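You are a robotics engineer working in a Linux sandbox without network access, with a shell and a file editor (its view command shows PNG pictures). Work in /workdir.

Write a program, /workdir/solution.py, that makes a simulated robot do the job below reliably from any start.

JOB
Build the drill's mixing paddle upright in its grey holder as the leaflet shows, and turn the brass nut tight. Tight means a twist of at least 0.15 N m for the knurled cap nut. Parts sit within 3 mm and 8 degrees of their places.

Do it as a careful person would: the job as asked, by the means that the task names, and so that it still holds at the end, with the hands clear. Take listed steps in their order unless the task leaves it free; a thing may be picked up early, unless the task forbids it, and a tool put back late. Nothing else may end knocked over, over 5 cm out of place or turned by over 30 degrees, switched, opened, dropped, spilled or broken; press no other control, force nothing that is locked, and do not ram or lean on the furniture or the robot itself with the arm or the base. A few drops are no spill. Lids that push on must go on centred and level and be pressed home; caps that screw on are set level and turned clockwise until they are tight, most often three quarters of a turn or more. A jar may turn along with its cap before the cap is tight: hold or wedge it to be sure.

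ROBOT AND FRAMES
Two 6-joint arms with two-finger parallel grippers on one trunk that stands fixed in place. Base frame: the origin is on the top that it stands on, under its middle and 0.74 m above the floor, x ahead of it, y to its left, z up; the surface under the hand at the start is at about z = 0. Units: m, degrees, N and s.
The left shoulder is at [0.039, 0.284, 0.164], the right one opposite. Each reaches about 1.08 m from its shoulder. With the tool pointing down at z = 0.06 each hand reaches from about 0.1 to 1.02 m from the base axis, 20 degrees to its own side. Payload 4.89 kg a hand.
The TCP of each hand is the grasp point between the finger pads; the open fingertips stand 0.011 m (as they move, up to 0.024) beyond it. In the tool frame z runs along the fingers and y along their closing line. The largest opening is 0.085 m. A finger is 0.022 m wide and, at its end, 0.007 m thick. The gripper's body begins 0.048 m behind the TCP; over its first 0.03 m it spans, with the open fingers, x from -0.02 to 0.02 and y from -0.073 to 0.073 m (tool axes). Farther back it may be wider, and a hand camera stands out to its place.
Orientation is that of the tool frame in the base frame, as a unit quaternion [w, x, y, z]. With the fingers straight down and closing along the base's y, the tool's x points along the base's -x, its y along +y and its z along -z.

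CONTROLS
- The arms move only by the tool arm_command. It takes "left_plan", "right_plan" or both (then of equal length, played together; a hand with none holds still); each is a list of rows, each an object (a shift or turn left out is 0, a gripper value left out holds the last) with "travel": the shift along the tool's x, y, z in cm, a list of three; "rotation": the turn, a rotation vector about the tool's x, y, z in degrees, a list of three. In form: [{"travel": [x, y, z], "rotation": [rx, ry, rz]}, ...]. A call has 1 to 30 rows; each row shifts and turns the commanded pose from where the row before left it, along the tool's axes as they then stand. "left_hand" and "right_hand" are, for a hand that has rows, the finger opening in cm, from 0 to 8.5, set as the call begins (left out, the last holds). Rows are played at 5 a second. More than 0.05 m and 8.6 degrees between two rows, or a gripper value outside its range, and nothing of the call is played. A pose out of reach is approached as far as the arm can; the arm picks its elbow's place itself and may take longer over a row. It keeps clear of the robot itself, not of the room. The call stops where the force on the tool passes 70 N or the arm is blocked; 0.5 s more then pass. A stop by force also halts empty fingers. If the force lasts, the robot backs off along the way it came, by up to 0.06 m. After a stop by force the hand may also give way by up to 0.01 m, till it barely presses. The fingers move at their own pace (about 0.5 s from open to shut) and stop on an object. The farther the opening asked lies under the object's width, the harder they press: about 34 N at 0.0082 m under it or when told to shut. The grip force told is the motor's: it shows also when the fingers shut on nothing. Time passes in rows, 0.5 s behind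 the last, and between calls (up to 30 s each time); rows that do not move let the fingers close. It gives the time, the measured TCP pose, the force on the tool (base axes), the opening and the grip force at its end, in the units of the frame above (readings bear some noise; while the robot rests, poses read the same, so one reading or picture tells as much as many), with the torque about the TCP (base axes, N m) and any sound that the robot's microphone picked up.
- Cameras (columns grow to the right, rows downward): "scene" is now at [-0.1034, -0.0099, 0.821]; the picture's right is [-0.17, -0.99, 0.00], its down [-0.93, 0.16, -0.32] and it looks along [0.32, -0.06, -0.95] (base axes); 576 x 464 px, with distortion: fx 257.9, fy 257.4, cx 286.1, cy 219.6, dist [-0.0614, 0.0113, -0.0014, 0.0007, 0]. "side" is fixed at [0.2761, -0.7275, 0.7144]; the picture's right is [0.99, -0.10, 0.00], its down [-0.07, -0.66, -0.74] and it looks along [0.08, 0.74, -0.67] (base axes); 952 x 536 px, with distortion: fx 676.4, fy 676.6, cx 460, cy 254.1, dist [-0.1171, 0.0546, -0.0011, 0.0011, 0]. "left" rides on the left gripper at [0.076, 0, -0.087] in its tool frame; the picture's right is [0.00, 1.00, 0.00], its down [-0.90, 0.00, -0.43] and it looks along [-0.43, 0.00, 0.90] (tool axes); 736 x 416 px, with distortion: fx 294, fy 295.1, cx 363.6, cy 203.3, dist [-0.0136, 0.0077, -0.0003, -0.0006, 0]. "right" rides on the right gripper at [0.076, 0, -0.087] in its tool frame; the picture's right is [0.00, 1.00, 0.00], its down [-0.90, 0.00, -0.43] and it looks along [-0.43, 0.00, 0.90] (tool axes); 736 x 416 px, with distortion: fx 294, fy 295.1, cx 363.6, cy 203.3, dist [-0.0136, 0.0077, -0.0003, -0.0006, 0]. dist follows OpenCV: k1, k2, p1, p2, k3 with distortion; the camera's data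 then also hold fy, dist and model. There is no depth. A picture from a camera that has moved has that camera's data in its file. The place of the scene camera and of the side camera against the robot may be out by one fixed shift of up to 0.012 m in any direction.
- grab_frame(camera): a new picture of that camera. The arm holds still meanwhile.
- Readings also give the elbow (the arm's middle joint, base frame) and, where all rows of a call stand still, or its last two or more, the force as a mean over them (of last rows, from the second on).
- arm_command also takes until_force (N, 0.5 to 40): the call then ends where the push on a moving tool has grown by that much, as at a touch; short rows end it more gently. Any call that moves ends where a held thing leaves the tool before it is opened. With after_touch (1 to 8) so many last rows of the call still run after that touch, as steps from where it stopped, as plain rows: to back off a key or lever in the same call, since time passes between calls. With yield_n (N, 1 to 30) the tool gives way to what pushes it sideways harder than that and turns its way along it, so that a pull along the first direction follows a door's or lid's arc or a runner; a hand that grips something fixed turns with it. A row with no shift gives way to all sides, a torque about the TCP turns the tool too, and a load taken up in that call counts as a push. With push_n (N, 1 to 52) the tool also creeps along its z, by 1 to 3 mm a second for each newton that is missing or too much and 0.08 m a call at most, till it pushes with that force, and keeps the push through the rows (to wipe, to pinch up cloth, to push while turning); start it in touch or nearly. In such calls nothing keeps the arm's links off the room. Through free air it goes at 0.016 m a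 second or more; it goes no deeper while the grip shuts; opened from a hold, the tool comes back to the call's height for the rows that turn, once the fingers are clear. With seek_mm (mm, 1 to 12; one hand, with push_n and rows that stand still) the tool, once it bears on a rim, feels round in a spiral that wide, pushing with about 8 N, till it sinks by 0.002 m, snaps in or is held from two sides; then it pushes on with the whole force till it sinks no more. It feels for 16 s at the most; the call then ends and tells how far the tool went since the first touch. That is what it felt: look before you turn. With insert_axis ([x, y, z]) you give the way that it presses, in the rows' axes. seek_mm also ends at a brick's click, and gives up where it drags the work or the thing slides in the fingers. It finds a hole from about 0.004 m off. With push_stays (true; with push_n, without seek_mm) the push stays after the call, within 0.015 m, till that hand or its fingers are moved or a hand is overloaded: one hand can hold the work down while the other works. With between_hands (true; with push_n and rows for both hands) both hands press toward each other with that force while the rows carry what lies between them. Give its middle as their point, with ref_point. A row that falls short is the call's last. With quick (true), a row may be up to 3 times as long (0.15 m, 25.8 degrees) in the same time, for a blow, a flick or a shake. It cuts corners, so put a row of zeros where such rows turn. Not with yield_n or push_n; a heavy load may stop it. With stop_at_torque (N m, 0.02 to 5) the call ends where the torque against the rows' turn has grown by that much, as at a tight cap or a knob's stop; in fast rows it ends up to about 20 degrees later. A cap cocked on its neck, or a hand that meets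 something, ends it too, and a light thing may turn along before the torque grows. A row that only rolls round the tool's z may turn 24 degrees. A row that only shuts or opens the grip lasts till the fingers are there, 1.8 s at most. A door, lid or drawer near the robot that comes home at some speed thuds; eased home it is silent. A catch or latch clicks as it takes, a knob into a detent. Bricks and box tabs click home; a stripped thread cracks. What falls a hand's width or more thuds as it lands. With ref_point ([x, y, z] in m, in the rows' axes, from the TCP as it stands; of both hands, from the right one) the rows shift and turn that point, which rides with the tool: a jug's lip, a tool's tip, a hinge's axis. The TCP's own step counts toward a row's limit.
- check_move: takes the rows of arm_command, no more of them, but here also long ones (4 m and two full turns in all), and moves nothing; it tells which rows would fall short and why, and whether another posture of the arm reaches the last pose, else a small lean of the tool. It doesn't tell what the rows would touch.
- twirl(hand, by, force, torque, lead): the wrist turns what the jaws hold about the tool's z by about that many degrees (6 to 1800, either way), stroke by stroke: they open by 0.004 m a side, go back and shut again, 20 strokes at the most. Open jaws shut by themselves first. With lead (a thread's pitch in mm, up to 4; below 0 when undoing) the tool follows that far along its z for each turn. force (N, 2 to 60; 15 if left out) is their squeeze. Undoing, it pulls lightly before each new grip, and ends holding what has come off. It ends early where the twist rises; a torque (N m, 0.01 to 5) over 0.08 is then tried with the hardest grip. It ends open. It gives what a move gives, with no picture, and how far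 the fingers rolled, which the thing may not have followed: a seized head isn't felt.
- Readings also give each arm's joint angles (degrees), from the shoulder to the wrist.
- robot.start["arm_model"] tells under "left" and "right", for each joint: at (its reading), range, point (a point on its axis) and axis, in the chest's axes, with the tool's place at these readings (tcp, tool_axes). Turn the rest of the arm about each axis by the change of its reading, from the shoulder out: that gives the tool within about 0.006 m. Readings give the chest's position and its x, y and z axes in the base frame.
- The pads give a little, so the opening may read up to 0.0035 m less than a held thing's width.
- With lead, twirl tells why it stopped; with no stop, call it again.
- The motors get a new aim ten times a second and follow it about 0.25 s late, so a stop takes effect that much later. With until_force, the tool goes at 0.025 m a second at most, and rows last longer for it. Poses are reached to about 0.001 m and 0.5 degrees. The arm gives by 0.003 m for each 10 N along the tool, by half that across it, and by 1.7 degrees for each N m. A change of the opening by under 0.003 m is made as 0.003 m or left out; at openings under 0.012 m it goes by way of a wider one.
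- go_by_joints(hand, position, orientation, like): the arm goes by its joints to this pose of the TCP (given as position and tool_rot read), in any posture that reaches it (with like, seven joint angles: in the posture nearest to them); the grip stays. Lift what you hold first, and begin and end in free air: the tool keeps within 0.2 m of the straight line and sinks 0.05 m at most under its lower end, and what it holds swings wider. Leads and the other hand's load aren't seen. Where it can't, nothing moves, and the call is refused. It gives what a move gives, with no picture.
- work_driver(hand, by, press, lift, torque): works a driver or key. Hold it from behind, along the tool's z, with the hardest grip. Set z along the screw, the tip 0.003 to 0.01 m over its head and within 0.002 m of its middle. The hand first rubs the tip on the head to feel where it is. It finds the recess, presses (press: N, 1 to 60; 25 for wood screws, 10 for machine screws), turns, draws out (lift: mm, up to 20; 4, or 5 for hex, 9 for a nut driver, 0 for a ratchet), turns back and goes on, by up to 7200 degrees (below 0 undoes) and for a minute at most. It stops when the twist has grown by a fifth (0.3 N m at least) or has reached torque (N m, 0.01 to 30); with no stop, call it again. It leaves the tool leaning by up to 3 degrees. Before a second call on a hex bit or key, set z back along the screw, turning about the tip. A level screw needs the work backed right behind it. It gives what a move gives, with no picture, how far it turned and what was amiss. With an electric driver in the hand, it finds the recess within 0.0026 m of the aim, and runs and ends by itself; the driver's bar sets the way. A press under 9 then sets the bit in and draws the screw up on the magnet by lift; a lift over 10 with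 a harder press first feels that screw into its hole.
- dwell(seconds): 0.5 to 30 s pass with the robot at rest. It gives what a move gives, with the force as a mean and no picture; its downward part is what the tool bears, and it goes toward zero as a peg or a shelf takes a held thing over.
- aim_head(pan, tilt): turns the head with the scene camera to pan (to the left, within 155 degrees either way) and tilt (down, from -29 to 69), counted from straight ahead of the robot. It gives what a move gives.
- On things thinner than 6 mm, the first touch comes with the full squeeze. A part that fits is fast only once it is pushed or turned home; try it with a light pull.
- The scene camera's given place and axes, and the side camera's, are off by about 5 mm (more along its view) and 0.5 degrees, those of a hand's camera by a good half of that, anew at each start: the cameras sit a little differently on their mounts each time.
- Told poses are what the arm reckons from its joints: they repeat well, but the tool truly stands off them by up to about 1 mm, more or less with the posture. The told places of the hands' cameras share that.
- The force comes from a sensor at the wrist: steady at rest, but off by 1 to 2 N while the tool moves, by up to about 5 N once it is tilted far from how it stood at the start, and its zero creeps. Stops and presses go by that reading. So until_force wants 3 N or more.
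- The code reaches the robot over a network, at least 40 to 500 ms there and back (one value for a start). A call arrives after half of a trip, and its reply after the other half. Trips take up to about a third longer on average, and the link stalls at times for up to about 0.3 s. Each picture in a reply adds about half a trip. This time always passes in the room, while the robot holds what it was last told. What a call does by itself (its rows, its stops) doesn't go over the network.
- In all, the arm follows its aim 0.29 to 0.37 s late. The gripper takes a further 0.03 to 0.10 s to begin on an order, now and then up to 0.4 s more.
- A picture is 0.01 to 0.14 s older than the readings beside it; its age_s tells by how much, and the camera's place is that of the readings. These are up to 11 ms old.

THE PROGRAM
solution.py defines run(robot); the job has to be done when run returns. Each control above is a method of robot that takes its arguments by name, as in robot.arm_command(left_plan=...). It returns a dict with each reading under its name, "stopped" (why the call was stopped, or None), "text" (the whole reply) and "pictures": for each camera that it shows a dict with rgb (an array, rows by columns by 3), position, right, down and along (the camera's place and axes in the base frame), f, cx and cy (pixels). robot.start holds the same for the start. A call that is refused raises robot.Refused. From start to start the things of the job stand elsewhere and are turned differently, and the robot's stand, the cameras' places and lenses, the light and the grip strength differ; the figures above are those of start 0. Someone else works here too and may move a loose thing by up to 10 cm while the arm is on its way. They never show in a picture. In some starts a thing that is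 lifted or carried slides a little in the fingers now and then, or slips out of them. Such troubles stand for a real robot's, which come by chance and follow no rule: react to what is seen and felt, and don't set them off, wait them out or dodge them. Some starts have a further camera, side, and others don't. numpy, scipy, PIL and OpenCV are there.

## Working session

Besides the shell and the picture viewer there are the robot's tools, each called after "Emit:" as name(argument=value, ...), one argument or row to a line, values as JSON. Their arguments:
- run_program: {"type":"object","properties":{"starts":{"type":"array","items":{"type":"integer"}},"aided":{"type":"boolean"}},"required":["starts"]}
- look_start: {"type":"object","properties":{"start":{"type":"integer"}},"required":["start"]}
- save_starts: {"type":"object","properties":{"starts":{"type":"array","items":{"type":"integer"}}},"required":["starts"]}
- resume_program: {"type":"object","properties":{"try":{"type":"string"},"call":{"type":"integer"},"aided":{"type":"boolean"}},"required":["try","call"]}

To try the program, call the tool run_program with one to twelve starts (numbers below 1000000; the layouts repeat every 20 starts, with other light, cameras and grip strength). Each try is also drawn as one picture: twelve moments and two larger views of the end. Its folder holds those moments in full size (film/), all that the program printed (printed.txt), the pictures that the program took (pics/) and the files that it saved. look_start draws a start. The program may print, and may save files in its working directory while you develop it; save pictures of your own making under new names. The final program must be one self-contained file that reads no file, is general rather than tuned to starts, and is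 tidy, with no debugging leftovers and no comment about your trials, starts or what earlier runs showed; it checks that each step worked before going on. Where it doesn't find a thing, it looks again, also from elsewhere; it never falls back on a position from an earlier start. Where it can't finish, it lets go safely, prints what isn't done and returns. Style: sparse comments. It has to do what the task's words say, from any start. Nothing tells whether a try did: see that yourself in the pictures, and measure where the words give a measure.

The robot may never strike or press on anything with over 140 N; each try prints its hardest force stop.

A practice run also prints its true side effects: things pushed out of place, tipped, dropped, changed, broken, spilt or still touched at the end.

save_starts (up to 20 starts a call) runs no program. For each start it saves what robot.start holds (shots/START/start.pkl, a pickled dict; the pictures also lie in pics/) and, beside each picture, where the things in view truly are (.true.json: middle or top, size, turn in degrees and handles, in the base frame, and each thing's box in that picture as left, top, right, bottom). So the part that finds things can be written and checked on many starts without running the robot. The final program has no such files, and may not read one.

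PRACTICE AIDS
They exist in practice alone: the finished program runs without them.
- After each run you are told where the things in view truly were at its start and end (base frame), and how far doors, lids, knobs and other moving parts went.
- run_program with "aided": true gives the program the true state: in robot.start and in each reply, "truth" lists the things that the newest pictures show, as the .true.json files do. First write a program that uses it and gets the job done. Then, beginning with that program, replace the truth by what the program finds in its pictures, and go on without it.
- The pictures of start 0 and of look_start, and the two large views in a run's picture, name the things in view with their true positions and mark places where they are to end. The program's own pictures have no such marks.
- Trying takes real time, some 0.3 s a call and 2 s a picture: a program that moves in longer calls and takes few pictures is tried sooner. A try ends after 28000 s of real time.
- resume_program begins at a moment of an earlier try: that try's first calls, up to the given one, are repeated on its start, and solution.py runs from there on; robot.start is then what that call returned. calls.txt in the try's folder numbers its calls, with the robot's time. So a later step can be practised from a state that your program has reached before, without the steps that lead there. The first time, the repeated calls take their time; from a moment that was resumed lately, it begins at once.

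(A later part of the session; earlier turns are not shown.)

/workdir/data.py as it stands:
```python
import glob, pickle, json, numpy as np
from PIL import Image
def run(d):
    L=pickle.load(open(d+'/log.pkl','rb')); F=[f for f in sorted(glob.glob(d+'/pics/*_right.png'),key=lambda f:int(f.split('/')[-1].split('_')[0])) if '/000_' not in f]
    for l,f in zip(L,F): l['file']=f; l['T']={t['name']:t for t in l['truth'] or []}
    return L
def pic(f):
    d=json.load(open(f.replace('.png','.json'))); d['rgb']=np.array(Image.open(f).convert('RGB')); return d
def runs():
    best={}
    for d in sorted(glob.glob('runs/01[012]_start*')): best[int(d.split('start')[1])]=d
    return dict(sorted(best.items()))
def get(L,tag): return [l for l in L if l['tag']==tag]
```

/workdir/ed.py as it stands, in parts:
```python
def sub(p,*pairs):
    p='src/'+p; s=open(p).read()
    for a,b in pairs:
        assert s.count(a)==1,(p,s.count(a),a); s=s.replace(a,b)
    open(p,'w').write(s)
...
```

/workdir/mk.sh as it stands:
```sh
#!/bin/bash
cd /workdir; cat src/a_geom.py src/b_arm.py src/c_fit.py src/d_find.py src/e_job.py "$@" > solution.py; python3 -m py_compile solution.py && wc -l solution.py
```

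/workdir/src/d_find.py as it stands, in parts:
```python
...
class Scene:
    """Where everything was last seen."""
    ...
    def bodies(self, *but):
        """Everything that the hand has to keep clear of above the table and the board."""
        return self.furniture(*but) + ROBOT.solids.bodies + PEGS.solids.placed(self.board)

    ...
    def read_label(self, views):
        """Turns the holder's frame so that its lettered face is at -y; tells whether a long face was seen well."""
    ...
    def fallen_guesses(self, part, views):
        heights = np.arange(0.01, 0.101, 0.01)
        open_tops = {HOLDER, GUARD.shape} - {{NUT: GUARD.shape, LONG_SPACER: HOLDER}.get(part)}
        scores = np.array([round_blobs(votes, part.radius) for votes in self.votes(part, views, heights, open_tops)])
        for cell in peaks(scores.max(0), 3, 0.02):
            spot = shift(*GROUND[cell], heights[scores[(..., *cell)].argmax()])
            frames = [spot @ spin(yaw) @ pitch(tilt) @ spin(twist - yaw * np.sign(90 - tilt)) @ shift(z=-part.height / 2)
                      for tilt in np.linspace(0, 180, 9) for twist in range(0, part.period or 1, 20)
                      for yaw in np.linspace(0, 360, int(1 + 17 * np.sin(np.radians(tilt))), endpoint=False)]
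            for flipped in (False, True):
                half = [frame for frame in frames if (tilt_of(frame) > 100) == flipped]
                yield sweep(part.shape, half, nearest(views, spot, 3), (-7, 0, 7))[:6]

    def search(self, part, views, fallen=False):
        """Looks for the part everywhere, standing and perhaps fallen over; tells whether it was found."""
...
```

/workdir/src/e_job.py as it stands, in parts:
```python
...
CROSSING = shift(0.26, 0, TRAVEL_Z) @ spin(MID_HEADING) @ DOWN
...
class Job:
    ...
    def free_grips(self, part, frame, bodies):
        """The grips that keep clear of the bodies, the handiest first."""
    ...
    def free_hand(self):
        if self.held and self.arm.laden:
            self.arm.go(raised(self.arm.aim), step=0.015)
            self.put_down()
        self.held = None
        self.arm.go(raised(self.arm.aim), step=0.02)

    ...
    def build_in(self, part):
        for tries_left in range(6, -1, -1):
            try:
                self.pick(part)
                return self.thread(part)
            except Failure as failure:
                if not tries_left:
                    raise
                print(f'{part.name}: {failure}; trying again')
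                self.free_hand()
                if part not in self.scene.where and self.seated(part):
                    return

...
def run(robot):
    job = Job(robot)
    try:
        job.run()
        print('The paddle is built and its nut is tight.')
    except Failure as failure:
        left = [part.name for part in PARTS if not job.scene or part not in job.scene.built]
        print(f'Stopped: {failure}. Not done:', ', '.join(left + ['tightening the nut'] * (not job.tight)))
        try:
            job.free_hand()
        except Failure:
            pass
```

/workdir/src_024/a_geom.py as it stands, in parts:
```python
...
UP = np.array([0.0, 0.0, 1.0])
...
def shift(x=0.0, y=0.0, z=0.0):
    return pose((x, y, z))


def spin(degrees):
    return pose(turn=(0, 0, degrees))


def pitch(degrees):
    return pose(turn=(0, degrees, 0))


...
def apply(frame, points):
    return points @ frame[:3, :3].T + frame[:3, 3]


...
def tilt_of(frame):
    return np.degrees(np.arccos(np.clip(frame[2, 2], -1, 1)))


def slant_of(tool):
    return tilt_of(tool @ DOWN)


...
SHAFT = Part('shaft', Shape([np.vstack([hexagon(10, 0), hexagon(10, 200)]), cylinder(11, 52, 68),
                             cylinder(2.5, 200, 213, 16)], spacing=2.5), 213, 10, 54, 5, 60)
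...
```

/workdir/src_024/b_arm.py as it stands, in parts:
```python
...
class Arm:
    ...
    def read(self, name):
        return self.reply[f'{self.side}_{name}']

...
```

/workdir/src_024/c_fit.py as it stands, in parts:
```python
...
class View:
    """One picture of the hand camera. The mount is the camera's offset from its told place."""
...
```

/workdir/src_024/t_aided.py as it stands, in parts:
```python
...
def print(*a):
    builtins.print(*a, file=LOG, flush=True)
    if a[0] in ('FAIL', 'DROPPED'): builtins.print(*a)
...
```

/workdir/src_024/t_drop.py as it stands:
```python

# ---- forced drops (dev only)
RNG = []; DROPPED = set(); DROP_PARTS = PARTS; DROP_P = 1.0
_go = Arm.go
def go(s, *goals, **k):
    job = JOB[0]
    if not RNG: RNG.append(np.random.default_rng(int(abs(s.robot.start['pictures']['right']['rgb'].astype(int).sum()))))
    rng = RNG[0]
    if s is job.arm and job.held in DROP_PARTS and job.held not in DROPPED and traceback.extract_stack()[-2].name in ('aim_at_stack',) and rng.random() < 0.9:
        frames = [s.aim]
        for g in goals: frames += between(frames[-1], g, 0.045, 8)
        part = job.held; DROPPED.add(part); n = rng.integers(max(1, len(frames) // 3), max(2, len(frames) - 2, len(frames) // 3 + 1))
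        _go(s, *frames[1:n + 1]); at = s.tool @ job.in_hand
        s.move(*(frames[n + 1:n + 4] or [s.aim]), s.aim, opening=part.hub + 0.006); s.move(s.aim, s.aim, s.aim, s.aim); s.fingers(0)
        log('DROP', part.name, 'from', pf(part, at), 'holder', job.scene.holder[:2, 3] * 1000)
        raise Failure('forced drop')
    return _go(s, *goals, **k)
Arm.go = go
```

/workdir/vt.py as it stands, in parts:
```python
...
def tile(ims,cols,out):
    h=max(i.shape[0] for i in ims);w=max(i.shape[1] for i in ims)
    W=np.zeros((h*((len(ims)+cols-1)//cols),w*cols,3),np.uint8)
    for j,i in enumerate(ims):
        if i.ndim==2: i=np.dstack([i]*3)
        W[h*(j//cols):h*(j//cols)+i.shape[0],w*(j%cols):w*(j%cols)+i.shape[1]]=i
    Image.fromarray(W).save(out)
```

```bash
cd /workdir && cat > e9.py <<'EOF'
from ed import *
sub('d_find.py',("""            frames = [spot @ spin(yaw) @ pitch(tilt) @ spin(twist - yaw * np.sign(90 - tilt)) @ shift(z=-part.height / 2)
                      for tilt in np.linspace(0, 180, 9) for twist in range(0, part.period or 1, 20)
""","""            frames = [spot @ spin(yaw) @ pitch(tilt) @ shift(z=-part.height / 2) @ spin(twist - yaw * np.sign(90 - tilt))
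                      for tilt in np.linspace(0, 180, 9) for twist in range(0, part.period or 1, 20)
""".replace("spot @ spin(yaw) @ pitch(tilt) @ shift(z=-part.height / 2) @ spin","spot @ spin(yaw) @ pitch(tilt) @ foot @ spin")),
("""        heights = np.arange(0.01, 0.101, 0.01)
""","""        heights, foot = np.arange(0.01, 0.101, 0.01), shift(z=-part.height / 2)
"""))
sub('e_job.py',("""    except Failure as failure:
        left = [part.name""","""    except (Failure, robot.Refused) as failure:
        left = [part.name"""),
("""        try:
            job.free_hand()
        except Failure:
            pass""","""        with suppress(Failure, robot.Refused):
            job.free_hand()"""))
EOF
python3 e9.py; ./mk.sh src/t_dev.py src/t_drop.py src/t_shaft.py
```

```text
1430 solution.py
```

Emit:
run_program(
  starts=[2,5,8,11,14,16],
  aided=true,
)

```text
start 2: the program ran to its end; ended at 571 s after 340 calls; force stops 0; side effects: none; picture: runs/025_start2/film.png
truly, at the start (base frame, m): paddle holder middle [0.147, -0.213, 0.019], turned 17.0 degrees; paddle shaft middle [0.225, -0.03, 0.114], turned -90.0 degrees; splash guard middle [0.21, 0.15, 0.019], turned -90.0 degrees; long spacer middle [0.26, 0.017, 0.031], turned -177.0 degrees; six-blade turbine middle [0.079, 0.264, 0.012], turned 177.0 degrees; short spacer middle [0.145, -0.015, 0.018], turned 106.0 degrees; three-blade propeller middle [0.105, 0.077, 0.02], turned -70.0 degrees; knurled cap nut middle [0.128, -0.094, 0.009], turned -45.0 degrees; paddle leaflet middle [0.452, 0.061, 0.133], turned -84.0 degrees
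truly, at the end (base frame, m): paddle holder middle [0.147, -0.213, 0.019], turned 17.0 degrees; paddle shaft middle [0.364, -0.165, 0.009], turned -180.0 degrees; splash guard middle [0.21, 0.15, 0.019], turned -90.0 degrees; long spacer middle [0.26, 0.017, 0.031], turned -177.0 degrees; six-blade turbine middle [0.079, 0.264, 0.012], turned 177.0 degrees; short spacer middle [0.145, -0.015, 0.018], turned 106.0 degrees; three-blade propeller middle [0.105, 0.077, 0.02], turned -70.0 degrees; knurled cap nut middle [0.128, -0.094, 0.009], turned -45.0 degrees; paddle leaflet middle [0.453, 0.061, 0.133], turned -84.0 degrees
shaft: forced drop; trying again
shaft: the fingers missed the shaft; trying again
shaft: the fingers missed the shaft; trying again
shaft: the fingers missed the shaft; trying again
shaft: the fingers missed the shaft; trying again
shaft: the fingers did not get round the shaft; trying again
Stopped: the fingers did not get round the shaft. Not done: shaft, splash guard, long spacer, turbine, short spacer, propeller, cap nut, tightening the nut

start 5: the program ran to its end; ended at 434 s after 250 calls; force stops 0; side effects: none; picture: runs/025_start5/film.png
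truly, at the start (base frame, m): paddle holder middle [0.145, -0.183, 0.019], turned 19.0 degrees; paddle shaft middle [0.225, -0.03, 0.114], turned -90.0 degrees; splash guard middle [0.254, 0.143, 0.019], turned 93.0 degrees; long spacer middle [0.248, 0.02, 0.031], turned -54.0 degrees; six-blade turbine middle [0.066, 0.27, 0.012], turned 133.0 degrees; short spacer middle [0.111, -0.102, 0.01], turned 163.0 degrees; three-blade propeller middle [0.131, 0.07, 0.02], turned 100.0 degrees; knurled cap nut middle [0.093, 0.017, 0.017], turned -18.0 degrees; paddle leaflet middle [0.459, 0.066, 0.133], turned -97.0 degrees
truly, at the end (base frame, m): paddle holder middle [0.145, -0.183, 0.019], turned 19.0 degrees; paddle shaft middle [0.211, -0.159, 0.009], turned -177.0 degrees; splash guard middle [0.254, 0.143, 0.019], turned 93.0 degrees; long spacer middle [0.248, 0.02, 0.031], turned -54.0 degrees; six-blade turbine middle [0.066, 0.27, 0.012], turned 133.0 degrees; short spacer middle [0.085, -0.103, 0.01], turned 103.0 degrees; three-blade propeller middle [0.131, 0.07, 0.02], turned 100.0 degrees; knurled cap nut middle [0.093, 0.017, 0.017], turned -18.0 degrees; paddle parts board middle [0.17, 0.075, 0.02], turned -90.0 degrees; paddle leaflet middle [0.459, 0.066, 0.133], turned -97.0 degrees
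shaft: forced drop; trying again
shaft: it is not in the fingers as it was taken; trying again
shaft: the shaft cannot be reached; trying again
shaft: the shaft cannot be reached; trying again
shaft: the shaft cannot be reached; trying again
shaft: the shaft cannot be reached; trying again
Stopped: the shaft cannot be reached. Not done: shaft, splash guard, long spacer, turbine, short spacer, propeller, cap nut, tightening the nut

start 8: the program ran to its end; ended at 275 s after 193 calls; force stops 0; side effects: none; picture: runs/025_start8/film.png
truly, at the start (base frame, m): paddle holder middle [0.19, -0.189, 0.019], turned 100.0 degrees; paddle shaft middle [0.225, -0.03, 0.114], turned -90.0 degrees; splash guard middle [0.21, 0.268, 0.011], turned 2.0 degrees; long spacer middle [0.23, 0.045, 0.031], turned -90.0 degrees; six-blade turbine middle [0.057, 0.154, 0.017], turned 161.0 degrees; short spacer middle [0.167, -0.013, 0.018], turned -91.0 degrees; three-blade propeller middle [0.105, 0.077, 0.02], turned -70.0 degrees; knurled cap nut middle [0.14, 0.023, 0.017], turned 5.0 degrees; paddle leaflet middle [0.454, 0.023, 0.133], turned -95.0 degrees
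truly, at the end (base frame, m): paddle holder middle [0.19, -0.189, 0.019], turned 100.0 degrees; paddle shaft middle [0.097, -0.162, 0.009], turned 85.0 degrees; splash guard middle [0.21, 0.268, 0.011], turned 2.0 degrees; long spacer middle [0.23, 0.045, 0.031], turned -90.0 degrees; six-blade turbine middle [0.057, 0.154, 0.017], turned 161.0 degrees; short spacer middle [0.167, -0.013, 0.018], turned -91.0 degrees; three-blade propeller middle [0.105, 0.077, 0.02], turned -70.0 degrees; knurled cap nut middle [0.14, 0.023, 0.017], turned 5.0 degrees; paddle leaflet middle [0.454, 0.023, 0.133], turned -95.0 degrees; paddle parts board middle [0.17, 0.075, 0.02], turned -90.0 degrees
shaft: forced drop; trying again
shaft: the shaft cannot be reached; trying again
shaft: the shaft cannot be reached; trying again
shaft: the shaft cannot be reached; trying again
shaft: the shaft cannot be reached; trying again
shaft: the shaft cannot be reached; trying again
Stopped: the shaft cannot be reached. Not done: shaft, splash guard, long spacer, turbine, short spacer, propeller, cap nut, tightening the nut

start 11: the program ran to its end; ended at 78 s after 47 calls; force stops 0; side effects: none; picture: runs/025_start11/film.png
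truly, at the start (base frame, m): paddle holder middle [0.19, -0.183, 0.019], turned -101.0 degrees; paddle shaft middle [0.225, -0.03, 0.114], turned -90.0 degrees; splash guard middle [0.238, 0.202, 0.019], turned -123.0 degrees; long spacer middle [0.234, 0.017, 0.031], turned -178.0 degrees; six-blade turbine middle [0.058, 0.183, 0.018], turned -175.0 degrees; short spacer middle [0.163, -0.007, 0.018], turned -138.0 degrees; three-blade propeller middle [0.121, 0.088, 0.02], turned -153.0 degrees; knurled cap nut middle [0.081, -0.156, 0.009], turned -43.0 degrees; paddle leaflet middle [0.454, 0.034, 0.133], turned -93.0 degrees
truly, at the end (base frame, m): paddle holder middle [0.19, -0.183, 0.019], turned -101.0 degrees; paddle shaft middle [0.19, -0.183, 0.111], turned -101.0 degrees; splash guard middle [0.238, 0.202, 0.019], turned -123.0 degrees; long spacer middle [0.234, 0.017, 0.031], turned -178.0 degrees; six-blade turbine middle [0.058, 0.183, 0.018], turned -175.0 degrees; short spacer middle [0.163, -0.007, 0.018], turned -138.0 degrees; three-blade propeller middle [0.121, 0.088, 0.02], turned -153.0 degrees; knurled cap nut middle [0.081, -0.156, 0.009], turned -43.0 degrees; paddle parts board middle [0.17, 0.075, 0.02], turned -90.0 degrees; paddle leaflet middle [0.454, 0.034, 0.133], turned -93.0 degrees
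The paddle is built and its nut is tight.

start 14: the program ran to its end; ended at 137 s after 88 calls; force stops 0; side effects: none; picture: runs/025_start14/film.png
truly, at the start (base frame, m): paddle holder middle [0.224, -0.19, 0.019], turned -28.0 degrees; paddle shaft middle [0.225, -0.03, 0.114], turned -90.0 degrees; splash guard middle [0.24, 0.139, 0.019], turned 20.0 degrees; long spacer middle [0.264, 0.017, 0.031], turned -162.0 degrees; six-blade turbine middle [0.074, 0.169, 0.02], turned -78.0 degrees; short spacer middle [0.158, -0.005, 0.018], turned -166.0 degrees; three-blade propeller middle [0.095, 0.077, 0.02], turned -94.0 degrees; knurled cap nut middle [0.151, -0.058, 0.017], turned -118.0 degrees; paddle leaflet middle [0.459, 0.029, 0.133], turned -94.0 degrees
truly, at the end (base frame, m): paddle holder middle [0.224, -0.19, 0.019], turned -28.0 degrees; paddle shaft middle [0.224, -0.19, 0.111], turned -88.0 degrees; splash guard middle [0.24, 0.139, 0.019], turned 20.0 degrees; long spacer middle [0.264, 0.017, 0.031], turned -162.0 degrees; six-blade turbine middle [0.074, 0.169, 0.02], turned -78.0 degrees; short spacer middle [0.158, -0.005, 0.018], turned -166.0 degrees; three-blade propeller middle [0.095, 0.077, 0.02], turned -94.0 degrees; knurled cap nut middle [0.151, -0.058, 0.017], turned -118.0 degrees; paddle parts board middle [0.17, 0.075, 0.02], turned -90.0 degrees; paddle leaflet middle [0.459, 0.029, 0.133], turned -94.0 degrees
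shaft: forced drop; trying again
The paddle is built and its nut is tight.

start 16: the program ran to its end; ended at 284 s after 192 calls; force stops 0; side effects: none; picture: runs/025_start16/film.png
truly, at the start (base frame, m): paddle holder middle [0.167, -0.164, 0.019], turned 10.0 degrees; paddle shaft middle [0.225, -0.03, 0.114], turned -90.0 degrees; splash guard middle [0.221, 0.223, 0.018], turned -107.0 degrees; long spacer middle [0.23, 0.045, 0.031], turned -90.0 degrees; six-blade turbine middle [0.09, 0.224, 0.018], turned -50.0 degrees; short spacer middle [0.08, -0.136, 0.01], turned -82.0 degrees; three-blade propeller middle [0.105, 0.077, 0.02], turned -70.0 degrees; knurled cap nut middle [0.149, -0.031, 0.017], turned -69.0 degrees; paddle leaflet middle [0.411, 0.091, 0.133], turned -89.0 degrees
truly, at the end (base frame, m): paddle holder middle [0.167, -0.164, 0.019], turned 10.0 degrees; paddle shaft middle [0.075, -0.108, 0.009], turned -92.0 degrees; splash guard middle [0.221, 0.224, 0.018], turned -107.0 degrees; long spacer middle [0.23, 0.045, 0.031], turned -90.0 degrees; six-blade turbine middle [0.09, 0.224, 0.018], turned -50.0 degrees; short spacer middle [0.08, -0.136, 0.01], turned -82.0 degrees; three-blade propeller middle [0.105, 0.077, 0.02], turned -70.0 degrees; knurled cap nut middle [0.149, -0.03, 0.017], turned -69.0 degrees; paddle leaflet middle [0.411, 0.091, 0.133], turned -89.0 degrees; paddle parts board middle [0.17, 0.075, 0.02], turned -90.0 degrees
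shaft: forced drop; trying again
shaft: the shaft cannot be reached; trying again
shaft: the shaft cannot be reached; trying again
shaft: the shaft cannot be reached; trying again
shaft: the shaft cannot be reached; trying again
shaft: the shaft cannot be reached; trying again
Stopped: the shaft cannot be reached. Not done: shaft, splash guard, long spacer, turbine, short spacer, propeller, cap nut, tightening the nut
```

```bash
cd /workdir && sed -n '/^DROP/,$p' runs/025_start2/log.txt | grep -v "look\|fit_built" | cut -c1-200 | head -60
```

```text
DROP shaft from c [196.7 -59.  223.5] yaw 85.5 tilt 0.4 holder [ 146.1 -214.3]
PRINT shaft: forced drop; trying again
   #37 t60   [196.2 -59.5 300.1] tilt 0.3 yaw 55.9 F [-0.2, 0.2, 0.0] M [-0.05, -0.03, 0.01] op 0.0 
   #39 t65  {'right_hand': 8.5} [ 187.1 -242.4  275. ] tilt 0.3 yaw 145.9 F [0.2, 0.7, -0.2] M [-0.09, 0.04, 0.03] op 0.0848 
   #42 t72  {'right_hand': 8.5} [ 176.1 -183.4  299.8] tilt 0.2 yaw -84.5 F [0.1, 0.2, 0.0] M [-0.03, 0.01, 0.01] op 0.0848 
   #43 t74  {'right_hand': 8.5} [ 173.8 -172.8  275.1] tilt 0.3 yaw -124.1 F [-0.2, 0.4, -1.0] M [-0.05, -0.04, 0.02] op 0.0848 
   #46 t77  {'right_hand': 8.5} [199.  -79.7 340.4] tilt 0.0 yaw -80.2 F [0.4, -0.4, -0.6] M [0.06, 0.05, 0.0] op 0.0848 
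   #49 t81  {'right_hand': 8.5} [ 169.9 -169.7  300.9] tilt 0.1 yaw 0.2 F [-0.2, 0.6, -0.2] M [-0.08, -0.03, 0.01] op 0.0848 
   #52 t84  {'right_hand': 8.5} [169.  170.1 330.2] tilt 0.3 yaw 0.1 F [0.1, 0.6, 0.7] M [-0.08, -0.01, 0.01] op 0.0848 
   #55 t89  {'right_hand': 8.5} [199.6 169.8 281. ] tilt 0.3 yaw 89.9 F [-0.1, 0.2, 0.3] M [-0.03, -0.01, 0.01] op 0.0848 
   #58 t93  {'right_hand': 8.5} [239.4 100.2 330.7] tilt 0.2 yaw -180.0 F [-0.2, 1.1, 0.5] M [-0.16, -0.02, 0.02] op 0.0848 
   #61 t96  {'right_hand': 8.5} [ 239.  -120.3  280.9] tilt 0.4 yaw 179.9 F [-0.4, 1.3, 0.1] M [-0.19, -0.08, 0.02] op 0.0848 
search shaft fallen True c [ 363.7 -165.4    9.2] yaw 2.0 tilt 92.7 | true c [ 364. -165.    9.] yaw -180.0 tilt 93
plan_pick == shaft lean 80 z 173.9
   #64 t112  {'right_hand': 2.6} [ 367.3 -241.8  301.3] tilt 12.4 yaw 92.4 F [0.1, -0.3, 0.6] M [0.02, 0.01, 0.04] op 0.026 
track shaft False c [ 363.7 -165.4    9.2] yaw 2.0 tilt 92.7 | true c [ 364. -165.    9.] yaw -180.0 tilt 93
search shaft  True c [ 368.  -233.6  106.5] yaw 72.5 tilt 0.0 | true c [ 364. -165.    9.] yaw -180.0 tilt 93
plan_pick == shaft lean 0 z 182.5
   #67 t116  {'right_hand': 2.6} [ 368.3 -233.7  300.1] tilt 0.3 yaw 42.2 F [0.3, 0.9, -0.1] M [-0.12, 0.03, 0.02] op 0.026 
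track shaft False c [ 368.  -233.6  106.5] yaw 72.5 tilt 0.0 | true c [ 364. -165.    9.] yaw -180.0 tilt 93
search shaft  False  | true c [ 364. -165.    9.] yaw -180.0 tilt 93
   #70 t122  {'right_hand': 8.5} [200.4 -79.6 340. ] tilt 0.3 yaw -80.0 F [0.2, 0.4, -0.7] M [-0.05, 0.01, 0.02] op 0.0852 
   #73 t126  {'right_hand': 8.5} [ 169.7 -169.6  300.5] tilt 0.2 yaw -0.0 F [0.2, 0.7, -1.1] M [-0.09, 0.04, 0.0] op 0.0852 
   #76 t129  {'right_hand': 8.5} [170.2 171.1 330.1] tilt 0.1 yaw -0.1 F [-0.2, 0.6, -0.6] M [-0.09, -0.05, 0.01] op 0.0852 
   #79 t133  {'right_hand': 8.5} [201.  170.1 280.6] tilt 0.4 yaw 89.8 F [-0.1, 0.7, 0.0] M [-0.1, -0.03, 0.01] op 0.0852 
   #82 t138  {'right_hand': 8.5} [240.5 100.5 329.9] tilt 0.4 yaw 179.8 F [-1.3, 0.8, -0.5] M [-0.11, -0.2, 0.0] op 0.0852 
   #85 t140  {'right_hand': 8.5} [ 240.2 -120.   280.1] tilt 0.5 yaw 179.7 F [0.2, 0.2, -0.6] M [-0.04, 0.02, 0.02] op 0.0852 
search shaft fallen True c [ 363.8 -165.6    9.1] yaw 2.0 tilt 92.5 | true c [ 364. -165.    9.] yaw -180.0 tilt 93
plan_pick == shaft lean 80 z 173.9
   #88 t156  {'right_hand': 2.6} [ 366.4 -242.9  300.1] tilt 12.5 yaw 91.7 F [0.7, 0.3, 0.5] M [-0.06, 0.08, 0.05] op 0.0256 
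track shaft True c [ 365.2 -168.    14.6] yaw 2.4 tilt 88.9 | true c [ 364. -165.    9.] yaw -180.0 tilt 93
   #90 t159   [ 366.9 -241.1   94.6] tilt 8.8 yaw 92.3 F [0.7, 0.0, -0.1] M [0.01, 0.07, 0.03] op 0.0256 
track shaft True c [ 365.4 -168.6   14. ] yaw 2.2 tilt 88.3 | true c [ 364. -165.    9.] yaw -180.0 tilt 93
   #92 t162  {'until_force': 6} [ 369.2 -235.4   37. ] tilt 8.4 yaw 92.3 F [0.0, -0.1, -0.1] M [0.01, -0.02, 0.02] op 0.0256 
   #93 t164  {'right_hand': 0} [ 369.1 -235.5   36.9] tilt 8.4 yaw 92.3 F [0.3, 0.0, 0.0] M [0.0, 0.03, 0.03] op 0.0 
   #94 t165  {'right_hand': 2.6} [ 369.1 -235.5   36.9] tilt 8.4 yaw 92.3 F [0.2, 0.2, -0.1] M [-0.02, 0.02, 0.03] op 0.026 
   #95 t169   [ 368.5 -241.6  300.6] tilt 8.4 yaw 92.3 F [0.5, -0.6, 0.2] M [0.09, 0.06, -0.01] op 0.026 
PRINT shaft: the fingers missed the shaft; trying again
   #96 t170   [ 368.6 -241.6  300.5] tilt 8.4 yaw 92.3 F [0.6, -0.5, 0.3] M [0.07, 0.08, 0.0] op 0.026 
plan_pick == shaft lean 40 z 184.1
   #98 t173  {'right_hand': 2.6} [ 370.5 -276.1  300. ] tilt 48.3 yaw 92.3 F [2.5, -0.8, 3.0] M [-0.23, 0.21, 0.33] op 0.026 
track shaft True c [ 363.8 -165.1    7.6] yaw 2.1 tilt 92.3 | true c [ 364. -165.    9.] yaw -180.0 tilt 93
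   #100 t176   [ 368.5 -274.4   58.9] tilt 52.8 yaw 92.4 F [2.0, -1.4, 4.1] M [-0.34, 0.13, 0.31] op 0.026 
track shaft True c [ 363.7 -166.6    9.2] yaw 2.1 tilt 92.2 | true c [ 364. -165.    9.] yaw -180.0 tilt 93
   #102 t179  {'until_force': 6} [ 368.5 -244.7   23.2] tilt 52.6 yaw 92.2 F [1.1, -1.0, 4.2] M [-0.21, 0.1, 0.23] op 0.026 stopped in row 12 (right hand): the force on the tool changed by as much as 
   #103 t181   [ 366.9 -275.4   60.6] tilt 52.0 yaw 91.9 F [2.4, -0.4, 2.1] M [-0.18, 0.18, 0.33] op 0.026 
plan_pick == shaft lean 80 z 173.9
   #105 t185  {'right_hand': 2.6} [ 366.3 -244.4  300.5] tilt 12.2 yaw 92.0 F [1.0, -0.4, -0.1] M [0.07, 0.1, 0.05] op 0.026 
track shaft True c [ 363.5 -165.3    8.4] yaw 2.1 tilt 92.1 | true c [ 364. -165.    9.] yaw -180.0 tilt 93
   #107 t188   [ 366.  -240.6   83.4] tilt 12.2 yaw 92.4 F [0.6, 0.0, 1.4] M [-0.05, 0.06, 0.04] op 0.026 
track shaft False c [ 363.5 -165.3    8.4] yaw 2.1 tilt 92.1 | true c [ 364. -165.    9.] yaw -180.0 tilt 93
search shaft  False  | true c [ 364. -165.    9.] yaw -180.0 tilt 93
   #110 t195  {'right_hand': 8.5} [200.1 -80.  339.2] tilt 0.2 yaw -80.2 F [0.1, 0.3, -1.2] M [-0.02, -0.01, -0.01] op 0.0852 
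   #113 t199  {'right_hand': 8.5} [ 169.5 -170.1  299.3] tilt 0.3 yaw 0.0 F [-0.2, 1.0, -0.2] M [-0.13, -0.03, 0.0] op 0.0852 
   #116 t203  {'right_hand': 8.5} [170.6 169.9 328.9] tilt 0.4 yaw 0.0 F [0.3, 0.6, -0.5] M [-0.09, 0.01, 0.0] op 0.0852 
   #119 t207  {'right_hand': 8.5} [200.  169.9 280.8] tilt 0.3 yaw 89.7 F [-0.2, 0.1, -0.2] M [-0.01, -0.05, 0.01] op 0.0852 
   #122 t211  {'right_hand': 8.5} [239.6  99.7 330.8] tilt 0.6 yaw 179.5 F [0.8, 1.1, -0.2] M [-0.17, 0.11, 0.0] op 0.0852 
   #125 t214  {'right_hand': 8.5} [ 238.6 -120.1  279.3] tilt 0.7 yaw 179.5 F [-0.4, -0.1, -0.4] M [0.01, -0.06, 0.01] op 0.0852 
search shaft fallen True c [ 363.7 -165.6    8.7] yaw 2.0 tilt 92.5 | true c [ 364. -165.    9.] yaw -180.0 tilt 93
plan_pick == shaft lean 80 z 173.9
```

```bash
cd /workdir && sed -n '/^DROP/,$p' runs/025_start5/log.txt | grep -v "look\|fit_built" | cut -c1-200 | head -64
```

```text
DROP shaft from c [166.8 -65.2 224.1] yaw 82.9 tilt 0.5 holder [ 145.4 -182.5]
PRINT shaft: forced drop; trying again
   #37 t60   [167.2 -65.  300.4] tilt 0.2 yaw 52.7 F [-0.2, -0.1, -0.5] M [-0.01, -0.03, -0.02] op 0.0 
   #39 t62  {'right_hand': 8.5} [ 115.1 -222.4  274.7] tilt 0.3 yaw 52.7 F [-0.2, -0.7, 0.2] M [0.09, -0.03, -0.01] op 0.085 
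   #42 t66  {'right_hand': 8.5} [ 185.  -212.9  275. ] tilt 0.0 yaw 143.0 F [-0.1, -0.3, 0.2] M [0.03, 0.0, 0.01] op 0.085 
   #45 t73  {'right_hand': 8.5} [199.  -79.7 339.5] tilt 0.5 yaw -79.6 F [0.1, -0.7, 0.0] M [0.07, 0.0, -0.01] op 0.085 
   #48 t77  {'right_hand': 8.5} [ 170.  -170.   299.3] tilt 0.6 yaw 0.2 F [-0.1, 0.2, -0.5] M [-0.02, -0.01, -0.01] op 0.085 
   #51 t80  {'right_hand': 8.5} [167.8 169.5 329.2] tilt 0.6 yaw 0.2 F [-0.1, -0.6, -0.2] M [0.08, -0.01, -0.01] op 0.085 
   #54 t84  {'right_hand': 8.5} [199.9 170.7 279.9] tilt 0.3 yaw 90.0 F [-0.3, 0.6, 0.3] M [-0.08, -0.04, -0.02] op 0.085 
   #57 t88  {'right_hand': 8.5} [240.5 100.4 330.1] tilt 0.5 yaw -179.9 F [-0.5, 0.4, -0.6] M [-0.07, -0.06, -0.01] op 0.085 
   #60 t91  {'right_hand': 8.5} [ 240.1 -120.2  279.2] tilt 0.5 yaw -179.9 F [-0.1, -0.2, 0.4] M [0.02, 0.01, 0.0] op 0.085 
search shaft fallen True c [ 117.5 -130.6   37.9] yaw -1.8 tilt 76.8 | true c [ 118. -131.   38.] yaw -8.0 tilt 76
plan_pick == shaft lean 88 z 170.8
   #63 t108  {'right_hand': 2.6} [ 116.1 -180.7  298.9] tilt 11.1 yaw 88.6 F [0.1, 1.4, -0.4] M [-0.23, 0.01, -0.01] op 0.0265 
track shaft True c [ 116.4 -129.9   35.2] yaw -1.5 tilt 77.0 | true c [ 118. -131.   38.] yaw -8.0 tilt 76
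   #65 t110   [ 115.2 -180.6  125.1] tilt 11.0 yaw 88.1 F [0.2, 0.8, -0.1] M [-0.14, 0.01, -0.01] op 0.0265 
track shaft True c [ 118.5 -129.5   35. ] yaw -0.5 tilt 77.0 | true c [ 118. -131.   38.] yaw -8.0 tilt 76
   #67 t113  {'until_force': 6} [ 117.4 -187.5   68. ] tilt 10.9 yaw 89.1 F [0.4, 0.5, -0.1] M [-0.12, 0.05, -0.01] op 0.0265 
   #68 t115  {'right_hand': 0} [ 117.5 -187.4   68.2] tilt 10.9 yaw 89.1 F [0.3, 1.4, 0.2] M [-0.2, 0.03, -0.01] op 0.0113 
   #69 t116   [ 117.1 -188.4   86.4] tilt 11.1 yaw 89.1 F [0.0, 0.5, -2.5] M [-0.25, -0.01, -0.01] op 0.0113 
   #70 t118   [ 118.1 -180.4  300. ] tilt 10.7 yaw 89.7 F [-0.2, 0.7, -2.5] M [-0.26, -0.04, -0.01] op 0.0113 
   #73 t123   [ 158.  -167.9  231.7] tilt 87.8 yaw 49.7 F [0.4, 4.3, -3.4] M [-0.36, 0.09, 0.42] op 0.0113 
  held support 0.25 steady shift [-0.2 -0.6 -0.1] turn [-0.  -0.1 -0. ]
check_grip FAILED it is not in the fingers as it was taken
PRINT shaft: it is not in the fingers as it was taken; trying again
   #75 t125   [ 158.4 -168.   300. ] tilt 87.7 yaw 49.7 F [1.0, 3.8, -4.3] M [-0.46, 0.18, 0.29] op 0.0113 
   #78 t132   [215.9 -12.6 301.2] tilt 71.6 yaw 120.1 F [1.2, 2.7, -2.3] M [-0.32, -0.03, -0.27] op 0.0113 
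   #79 t134   [216.1 -12.6 300.3] tilt 87.6 yaw 119.6 F [1.5, 3.4, -2.3] M [-0.24, -0.07, -0.32] op 0.0113 
   #80 t135  {'until_force': 6} [216.2 -12.8 278.6] tilt 87.6 yaw 119.6 F [1.8, 3.6, -2.6] M [-0.27, -0.09, -0.36] op 0.0113 
   #81 t140  {'until_force': 4} [215.8 -12.1 208.7] tilt 87.7 yaw 119.5 F [1.6, 3.2, -0.9] M [-0.39, -0.16, -0.32] op 0.0113 stopped in row 20 (right hand): the force on the tool changed by as much as
   #82 t141  {'right_hand': 2.4} [215.8 -12.1 208.6] tilt 87.7 yaw 119.5 F [1.6, 3.6, -1.4] M [-0.37, -0.13, -0.35] op 0.0246 
   #83 t142   [215.5 -11.2 228.5] tilt 87.6 yaw 119.6 F [1.7, 3.6, -0.8] M [-0.29, -0.1, -0.38] op 0.0246 
   #84 t144   [215.9 -12.2 300.4] tilt 87.4 yaw 119.7 F [1.8, 3.4, -1.3] M [-0.36, -0.14, -0.35] op 0.0246 
   #85 t144   [216.  -12.2 300.1] tilt 87.8 yaw 119.7 F [1.7, 3.6, -1.5] M [-0.38, -0.15, -0.36] op 0.0246 
plan_pick == shaft lean 0 z 182.5
   #87 t150  {'right_hand': 2.6} [224.7 -29.1 299.9] tilt 0.0 yaw 60.3 F [0.2, 0.1, -0.2] M [-0.03, 0.03, -0.01] op 0.0246 
track shaft False c [225.6 -29.5 114.5] yaw 29.9 tilt 0.0 | true c [ 211. -159.    9.] yaw -177.0 tilt 93
search shaft  True c [ 207.8 -155.4  107.6] yaw 62.4 tilt 6.4 | true c [ 211. -159.    9.] yaw -177.0 tilt 93
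plan_pick == shaft lean 0 z 182.5
   #90 t153  {'right_hand': 2.6} [ 201.9 -166.   300.1] tilt 6.4 yaw 32.7 F [0.1, 0.1, 0.2] M [-0.01, 0.04, -0.02] op 0.0246 
track shaft False c [ 207.8 -155.4  107.6] yaw 62.4 tilt 6.4 | true c [ 211. -159.    9.] yaw -177.0 tilt 93
search shaft  False  | true c [ 211. -159.    9.] yaw -177.0 tilt 93
   #93 t158  {'right_hand': 8.5} [200.3 -79.6 340.2] tilt 0.2 yaw -79.9 F [-0.4, 0.5, -0.4] M [-0.08, -0.07, -0.02] op 0.085 
   #96 t162  {'right_hand': 8.5} [ 169.8 -170.1  300.1] tilt 0.1 yaw 0.2 F [0.1, 0.5, -0.1] M [-0.09, 0.03, -0.01] op 0.085 
   #99 t166  {'right_hand': 8.5} [169.  170.  330.1] tilt 0.0 yaw 0.1 F [0.0, 0.1, -0.8] M [-0.03, 0.0, -0.02] op 0.085 
   #102 t170  {'right_hand': 8.5} [199.1 170.3 280.4] tilt 0.2 yaw 90.2 F [0.5, 0.3, -0.2] M [-0.06, 0.05, -0.02] op 0.085 
   #105 t173  {'right_hand': 8.5} [239.6  99.8 330.4] tilt 0.3 yaw -179.8 F [0.0, 0.0, -0.6] M [-0.02, 0.02, -0.01] op 0.085 
   #108 t176  {'right_hand': 8.5} [ 240.3 -120.2  280.2] tilt 0.2 yaw -179.8 F [0.1, -0.3, -0.1] M [0.03, 0.01, -0.01] op 0.085 
search shaft fallen True c [ 209.6 -159.3   12.1] yaw 3.2 tilt 88.5 | true c [ 211. -159.    9.] yaw -177.0 tilt 93
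plan_pick FAILED the shaft cannot be reached
PRINT shaft: the shaft cannot be reached; trying again
   #110 t190   [ 239.9 -120.4  299.9] tilt 0.2 yaw -179.8 F [0.4, 0.1, -1.4] M [-0.03, 0.07, -0.02] op 0.085 
   #112 t192  {'right_hand': 8.5} [ 195.4 -182.8  275.4] tilt 0.2 yaw -179.8 F [0.0, 0.4, -0.1] M [-0.07, 0.01, -0.01] op 0.085 
   #115 t199  {'right_hand': 8.5} [ 153.1 -140.   300.9] tilt 0.3 yaw -50.3 F [0.4, 0.3, -0.4] M [-0.04, 0.05, -0.02] op 0.085 
   #116 t201  {'right_hand': 8.5} [ 145.1 -132.4  276.1] tilt 0.3 yaw -89.6 F [0.0, 0.5, -0.4] M [-0.09, 0.01, -0.01] op 0.085 
   #119 t203  {'right_hand': 8.5} [199.9 -79.4 340.5] tilt 0.0 yaw -79.7 F [0.2, 0.0, -0.7] M [-0.02, 0.03, -0.02] op 0.085 
   #122 t207  {'right_hand': 8.5} [ 170.3 -169.7  300.9] tilt 0.2 yaw 0.1 F [-0.1, 0.6, -0.6] M [-0.09, 0.01, -0.02] op 0.085 
   #125 t210  {'right_hand': 8.5} [168.4 170.4 330.7] tilt 0.2 yaw 0.1 F [0.1, -0.2, -0.1] M [0.03, 0.01, -0.03] op 0.085 
   #128 t214  {'right_hand': 8.5} [200.7 170.2 279.1] tilt 0.4 yaw 90.1 F [0.2, -0.2, 0.0] M [0.03, 0.04, -0.01] op 0.085 
   #131 t218  {'right_hand': 8.5} [240.3 100.2 329.5] tilt 0.5 yaw -179.9 F [-0.3, -0.1, -0.5] M [-0.01, -0.01, -0.03] op 0.085 
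   #134 t221  {'right_hand': 8.5} [ 240.3 -120.   278.3] tilt 0.5 yaw -179.9 F [0.0, 0.0, 0.2] M [-0.01, 0.02, 0.0] op 0.085 
search shaft fallen True c [ 213.9 -158.3   17.4] yaw 2.1 tilt 98.5 | true c [ 211. -159.    9.] yaw -177.0 tilt 93
plan_pick FAILED the shaft cannot be reached
PRINT shaft: the shaft cannot be reached; trying again
```

```bash
cd /workdir && grep -l "DROP" runs/0{11,12,13,14,15,16,17,18}_*/log.txt | tr '\n' ' '; echo; for f in runs/0{10,11,12,13,14,17,18}_*/log.txt; do grep -H "thud\|left the tool\|has left" $f | cut -c1-260 | head -3; done; grep -n "^   #2[6-9] \|^   #3[0-2] " runs/017_start16/log.txt | cut -c1-220
```

```text
runs/016_start11/log.txt runs/016_start13/log.txt runs/016_start14/log.txt runs/016_start15/log.txt runs/016_start16/log.txt runs/016_start17/log.txt 
runs/012_start14/log.txt:fail t 102.6 [ 0.2429 -0.1015  0.2944] F [-0.5, 1.0, -0.1] M [-0.17, -0.04, 0.02] op 0.0 ['heard: thud', 'stopped in row 9 (right hand): the held thing left the tool; the commanded pose is now the measured one']
27:   #26 look 7
29:   #27 t46  {'until_force': 6} [225.1 -30.9 191.6] tilt 0.5 yaw 60.2 F [0.7, -0.3, 0.0] M [0.03, 0.1, 0.02] op 0.0261 
30:   #28 t47  {'right_hand': 0} [225.1 -30.9 191.7] tilt 0.5 yaw 60.2 F [0.3, -0.8, 0.7] M [0.07, 0.04, 0.02] op 0.0099 
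31:   #29 t49   [225.2 -31.5 234.7] tilt 0.9 yaw 60.3 F [1.0, -0.3, -2.3] M [0.04, 0.13, -0.01] op 0.0099 
32:   #30 t50   [225.4 -31.2 299.6] tilt 0.9 yaw 60.3 F [0.0, -0.1, -2.3] M [0.02, 0.0, -0.01] op 0.0099 grep: runs/011_*/log.txt: No such file or directory
grep: runs/010_*/log.txt: No such file or directory
grep: runs/011_*/log.txt: No such file or directory
```

```bash
cd /workdir && python3 - <<'EOF'
import data
from PIL import Image
L=data.run('runs/025_start5')
ims=[l for l in L if l['tag'] in('thread',)]
print([ (l['tag'],l['call']) for l in L][:24])
Image.open(ims[0]['file']).resize((1472,832)).save('v/a.png')
EOF
```

```text
[('tour', 6), ('tour', 9), ('tour', 12), ('tour', 15), ('tour', 18), ('tour', 21), ('steady', 24), ('steady', 26), ('look_at', 40), ('look_at', 43), ('tour', 46), ('tour', 49), ('tour', 52), ('tour', 55), ('tour', 58), ('tour', 61), ('steady', 64), ('steady', 66), ('thread', 74), ('steady', 88), ('steady', 91), ('tour', 94), ('tour', 97), ('tour', 100)]
```

View /workdir/v/a.png

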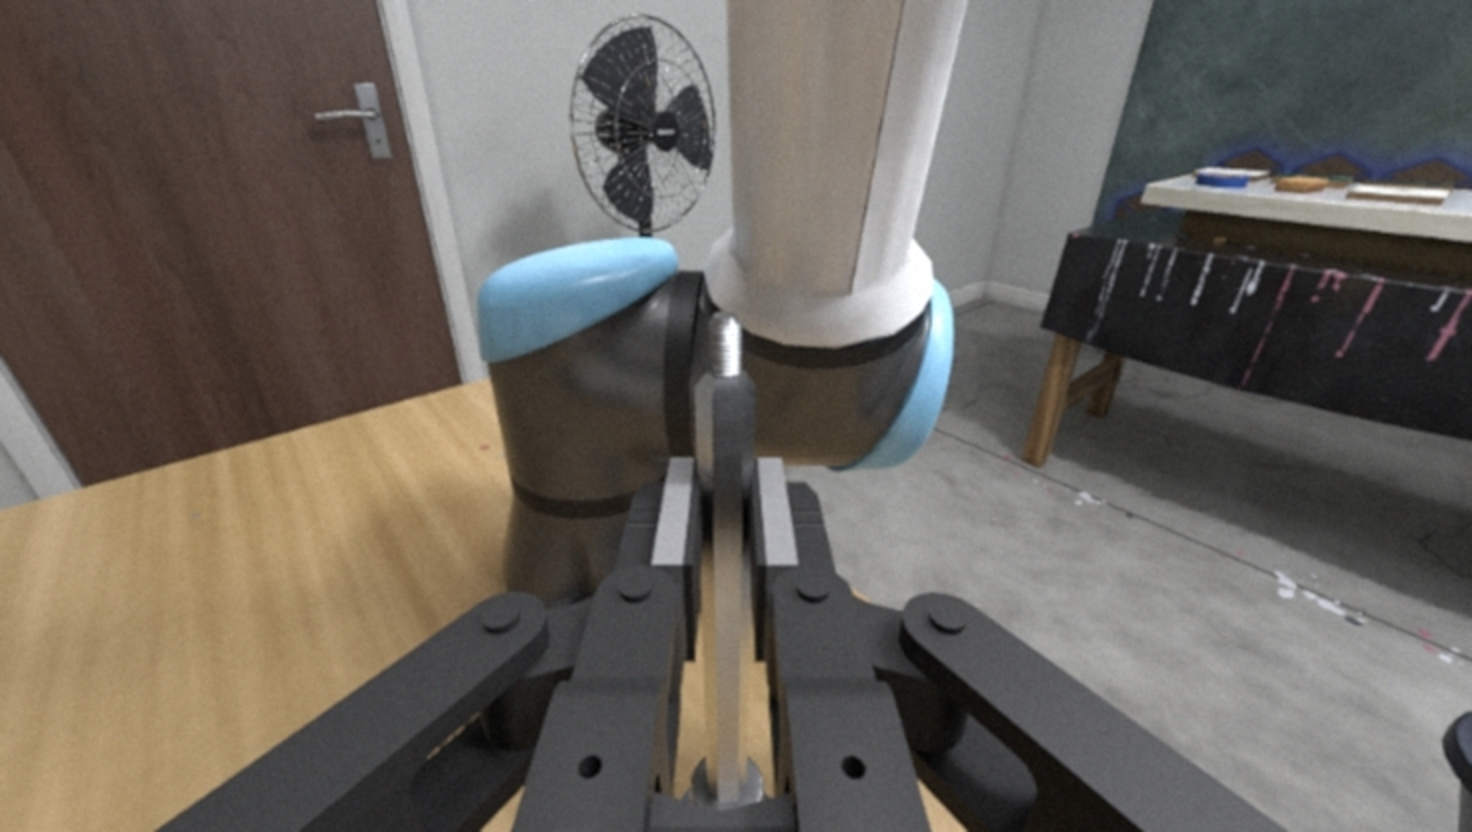

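```bash
cd /workdir && cat > t33.py <<'EOF'
import data, re, sys, pickle, os
exec(''.join(open('src/'+f).read() for f in ('a_geom.py','b_arm.py','c_fit.py','d_find.py','e_job.py')))
np.set_printoptions(suppress=True,precision=1,linewidth=200)
from vt import tile
def view(l,mount): return View(data.pic(l['file']),l['tool'],l['opening'],mount)
def case(d,n):
    L=data.run(d); idx=[i for i,l in enumerate(L) if l['tag']=='tour']; T=[idx[k:k+6] for k in range(0,len(idx),6)]
    m=np.eye(4); v0=[view(L[i],m) for i in T[0]]; s=Scene(v0,m); s.read_label(v0)
    V=[view(L[i],m) for i in T[n]]; s.where.pop(SHAFT); s.search(SHAFT,V,True); return s,V
if __name__=='__main__':
    ims=[]
    for d,n in (('runs/025_start8',1),('runs/025_start16',1),('runs/025_start5',2),('runs/025_start2',1)):
        s,V=case(d,n); f=s.where[SHAFT]
        print(d,'foot',f[:3,3]*1000,'top',apply(f,UP*SHAFT.height)*1000,'tilt %.1f'%tilt_of(f),'holder',s.holder[:2,3]*1000)
        job=Job.__new__(Job); job.scene=s; job.blocked=[]; job.arm=type('A',(),{'aim':CROSSING})
        G=list(job.free_grips(SHAFT,f,s.bodies(SHAFT))); print('  grips',len(G),[(round(slant_of(g)),round(g[2,3]*1000)) for e,g in G][:12])
        ims.append(V[1].rgb.astype(np.uint8))
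    tile(ims,2,'v/a.png')
EOF
python3 t33.py; grep -h "check" runs/025_start8/log.txt | head -3 | cut -c1-250
```

```text
runs/025_start8 foot [106.6 -55.2  14.4] top [  87.7 -267.1    4.9] tilt 92.6 holder [ 190.5 -188. ]
  grips 0 []
runs/025_start16 foot [ 181.1 -114.2   15.1] top [ -31.2 -102.2    4.2] tilt 93.0 holder [ 168.  -163.6]
  grips 0 []
runs/025_start5 foot [203.7 -53.    9.3] top [ 215.5 -265.6   14.8] tilt 88.5 holder [ 145.4 -182.5]
  grips 0 []
runs/025_start2 foot [359.9 -59.1  14.3] top [ 367.4 -271.7    4.1] tilt 92.7 holder [ 146.1 -214.3]
  grips 4 [(80, 174), (88, 171), (80, 174), (88, 171)]
```

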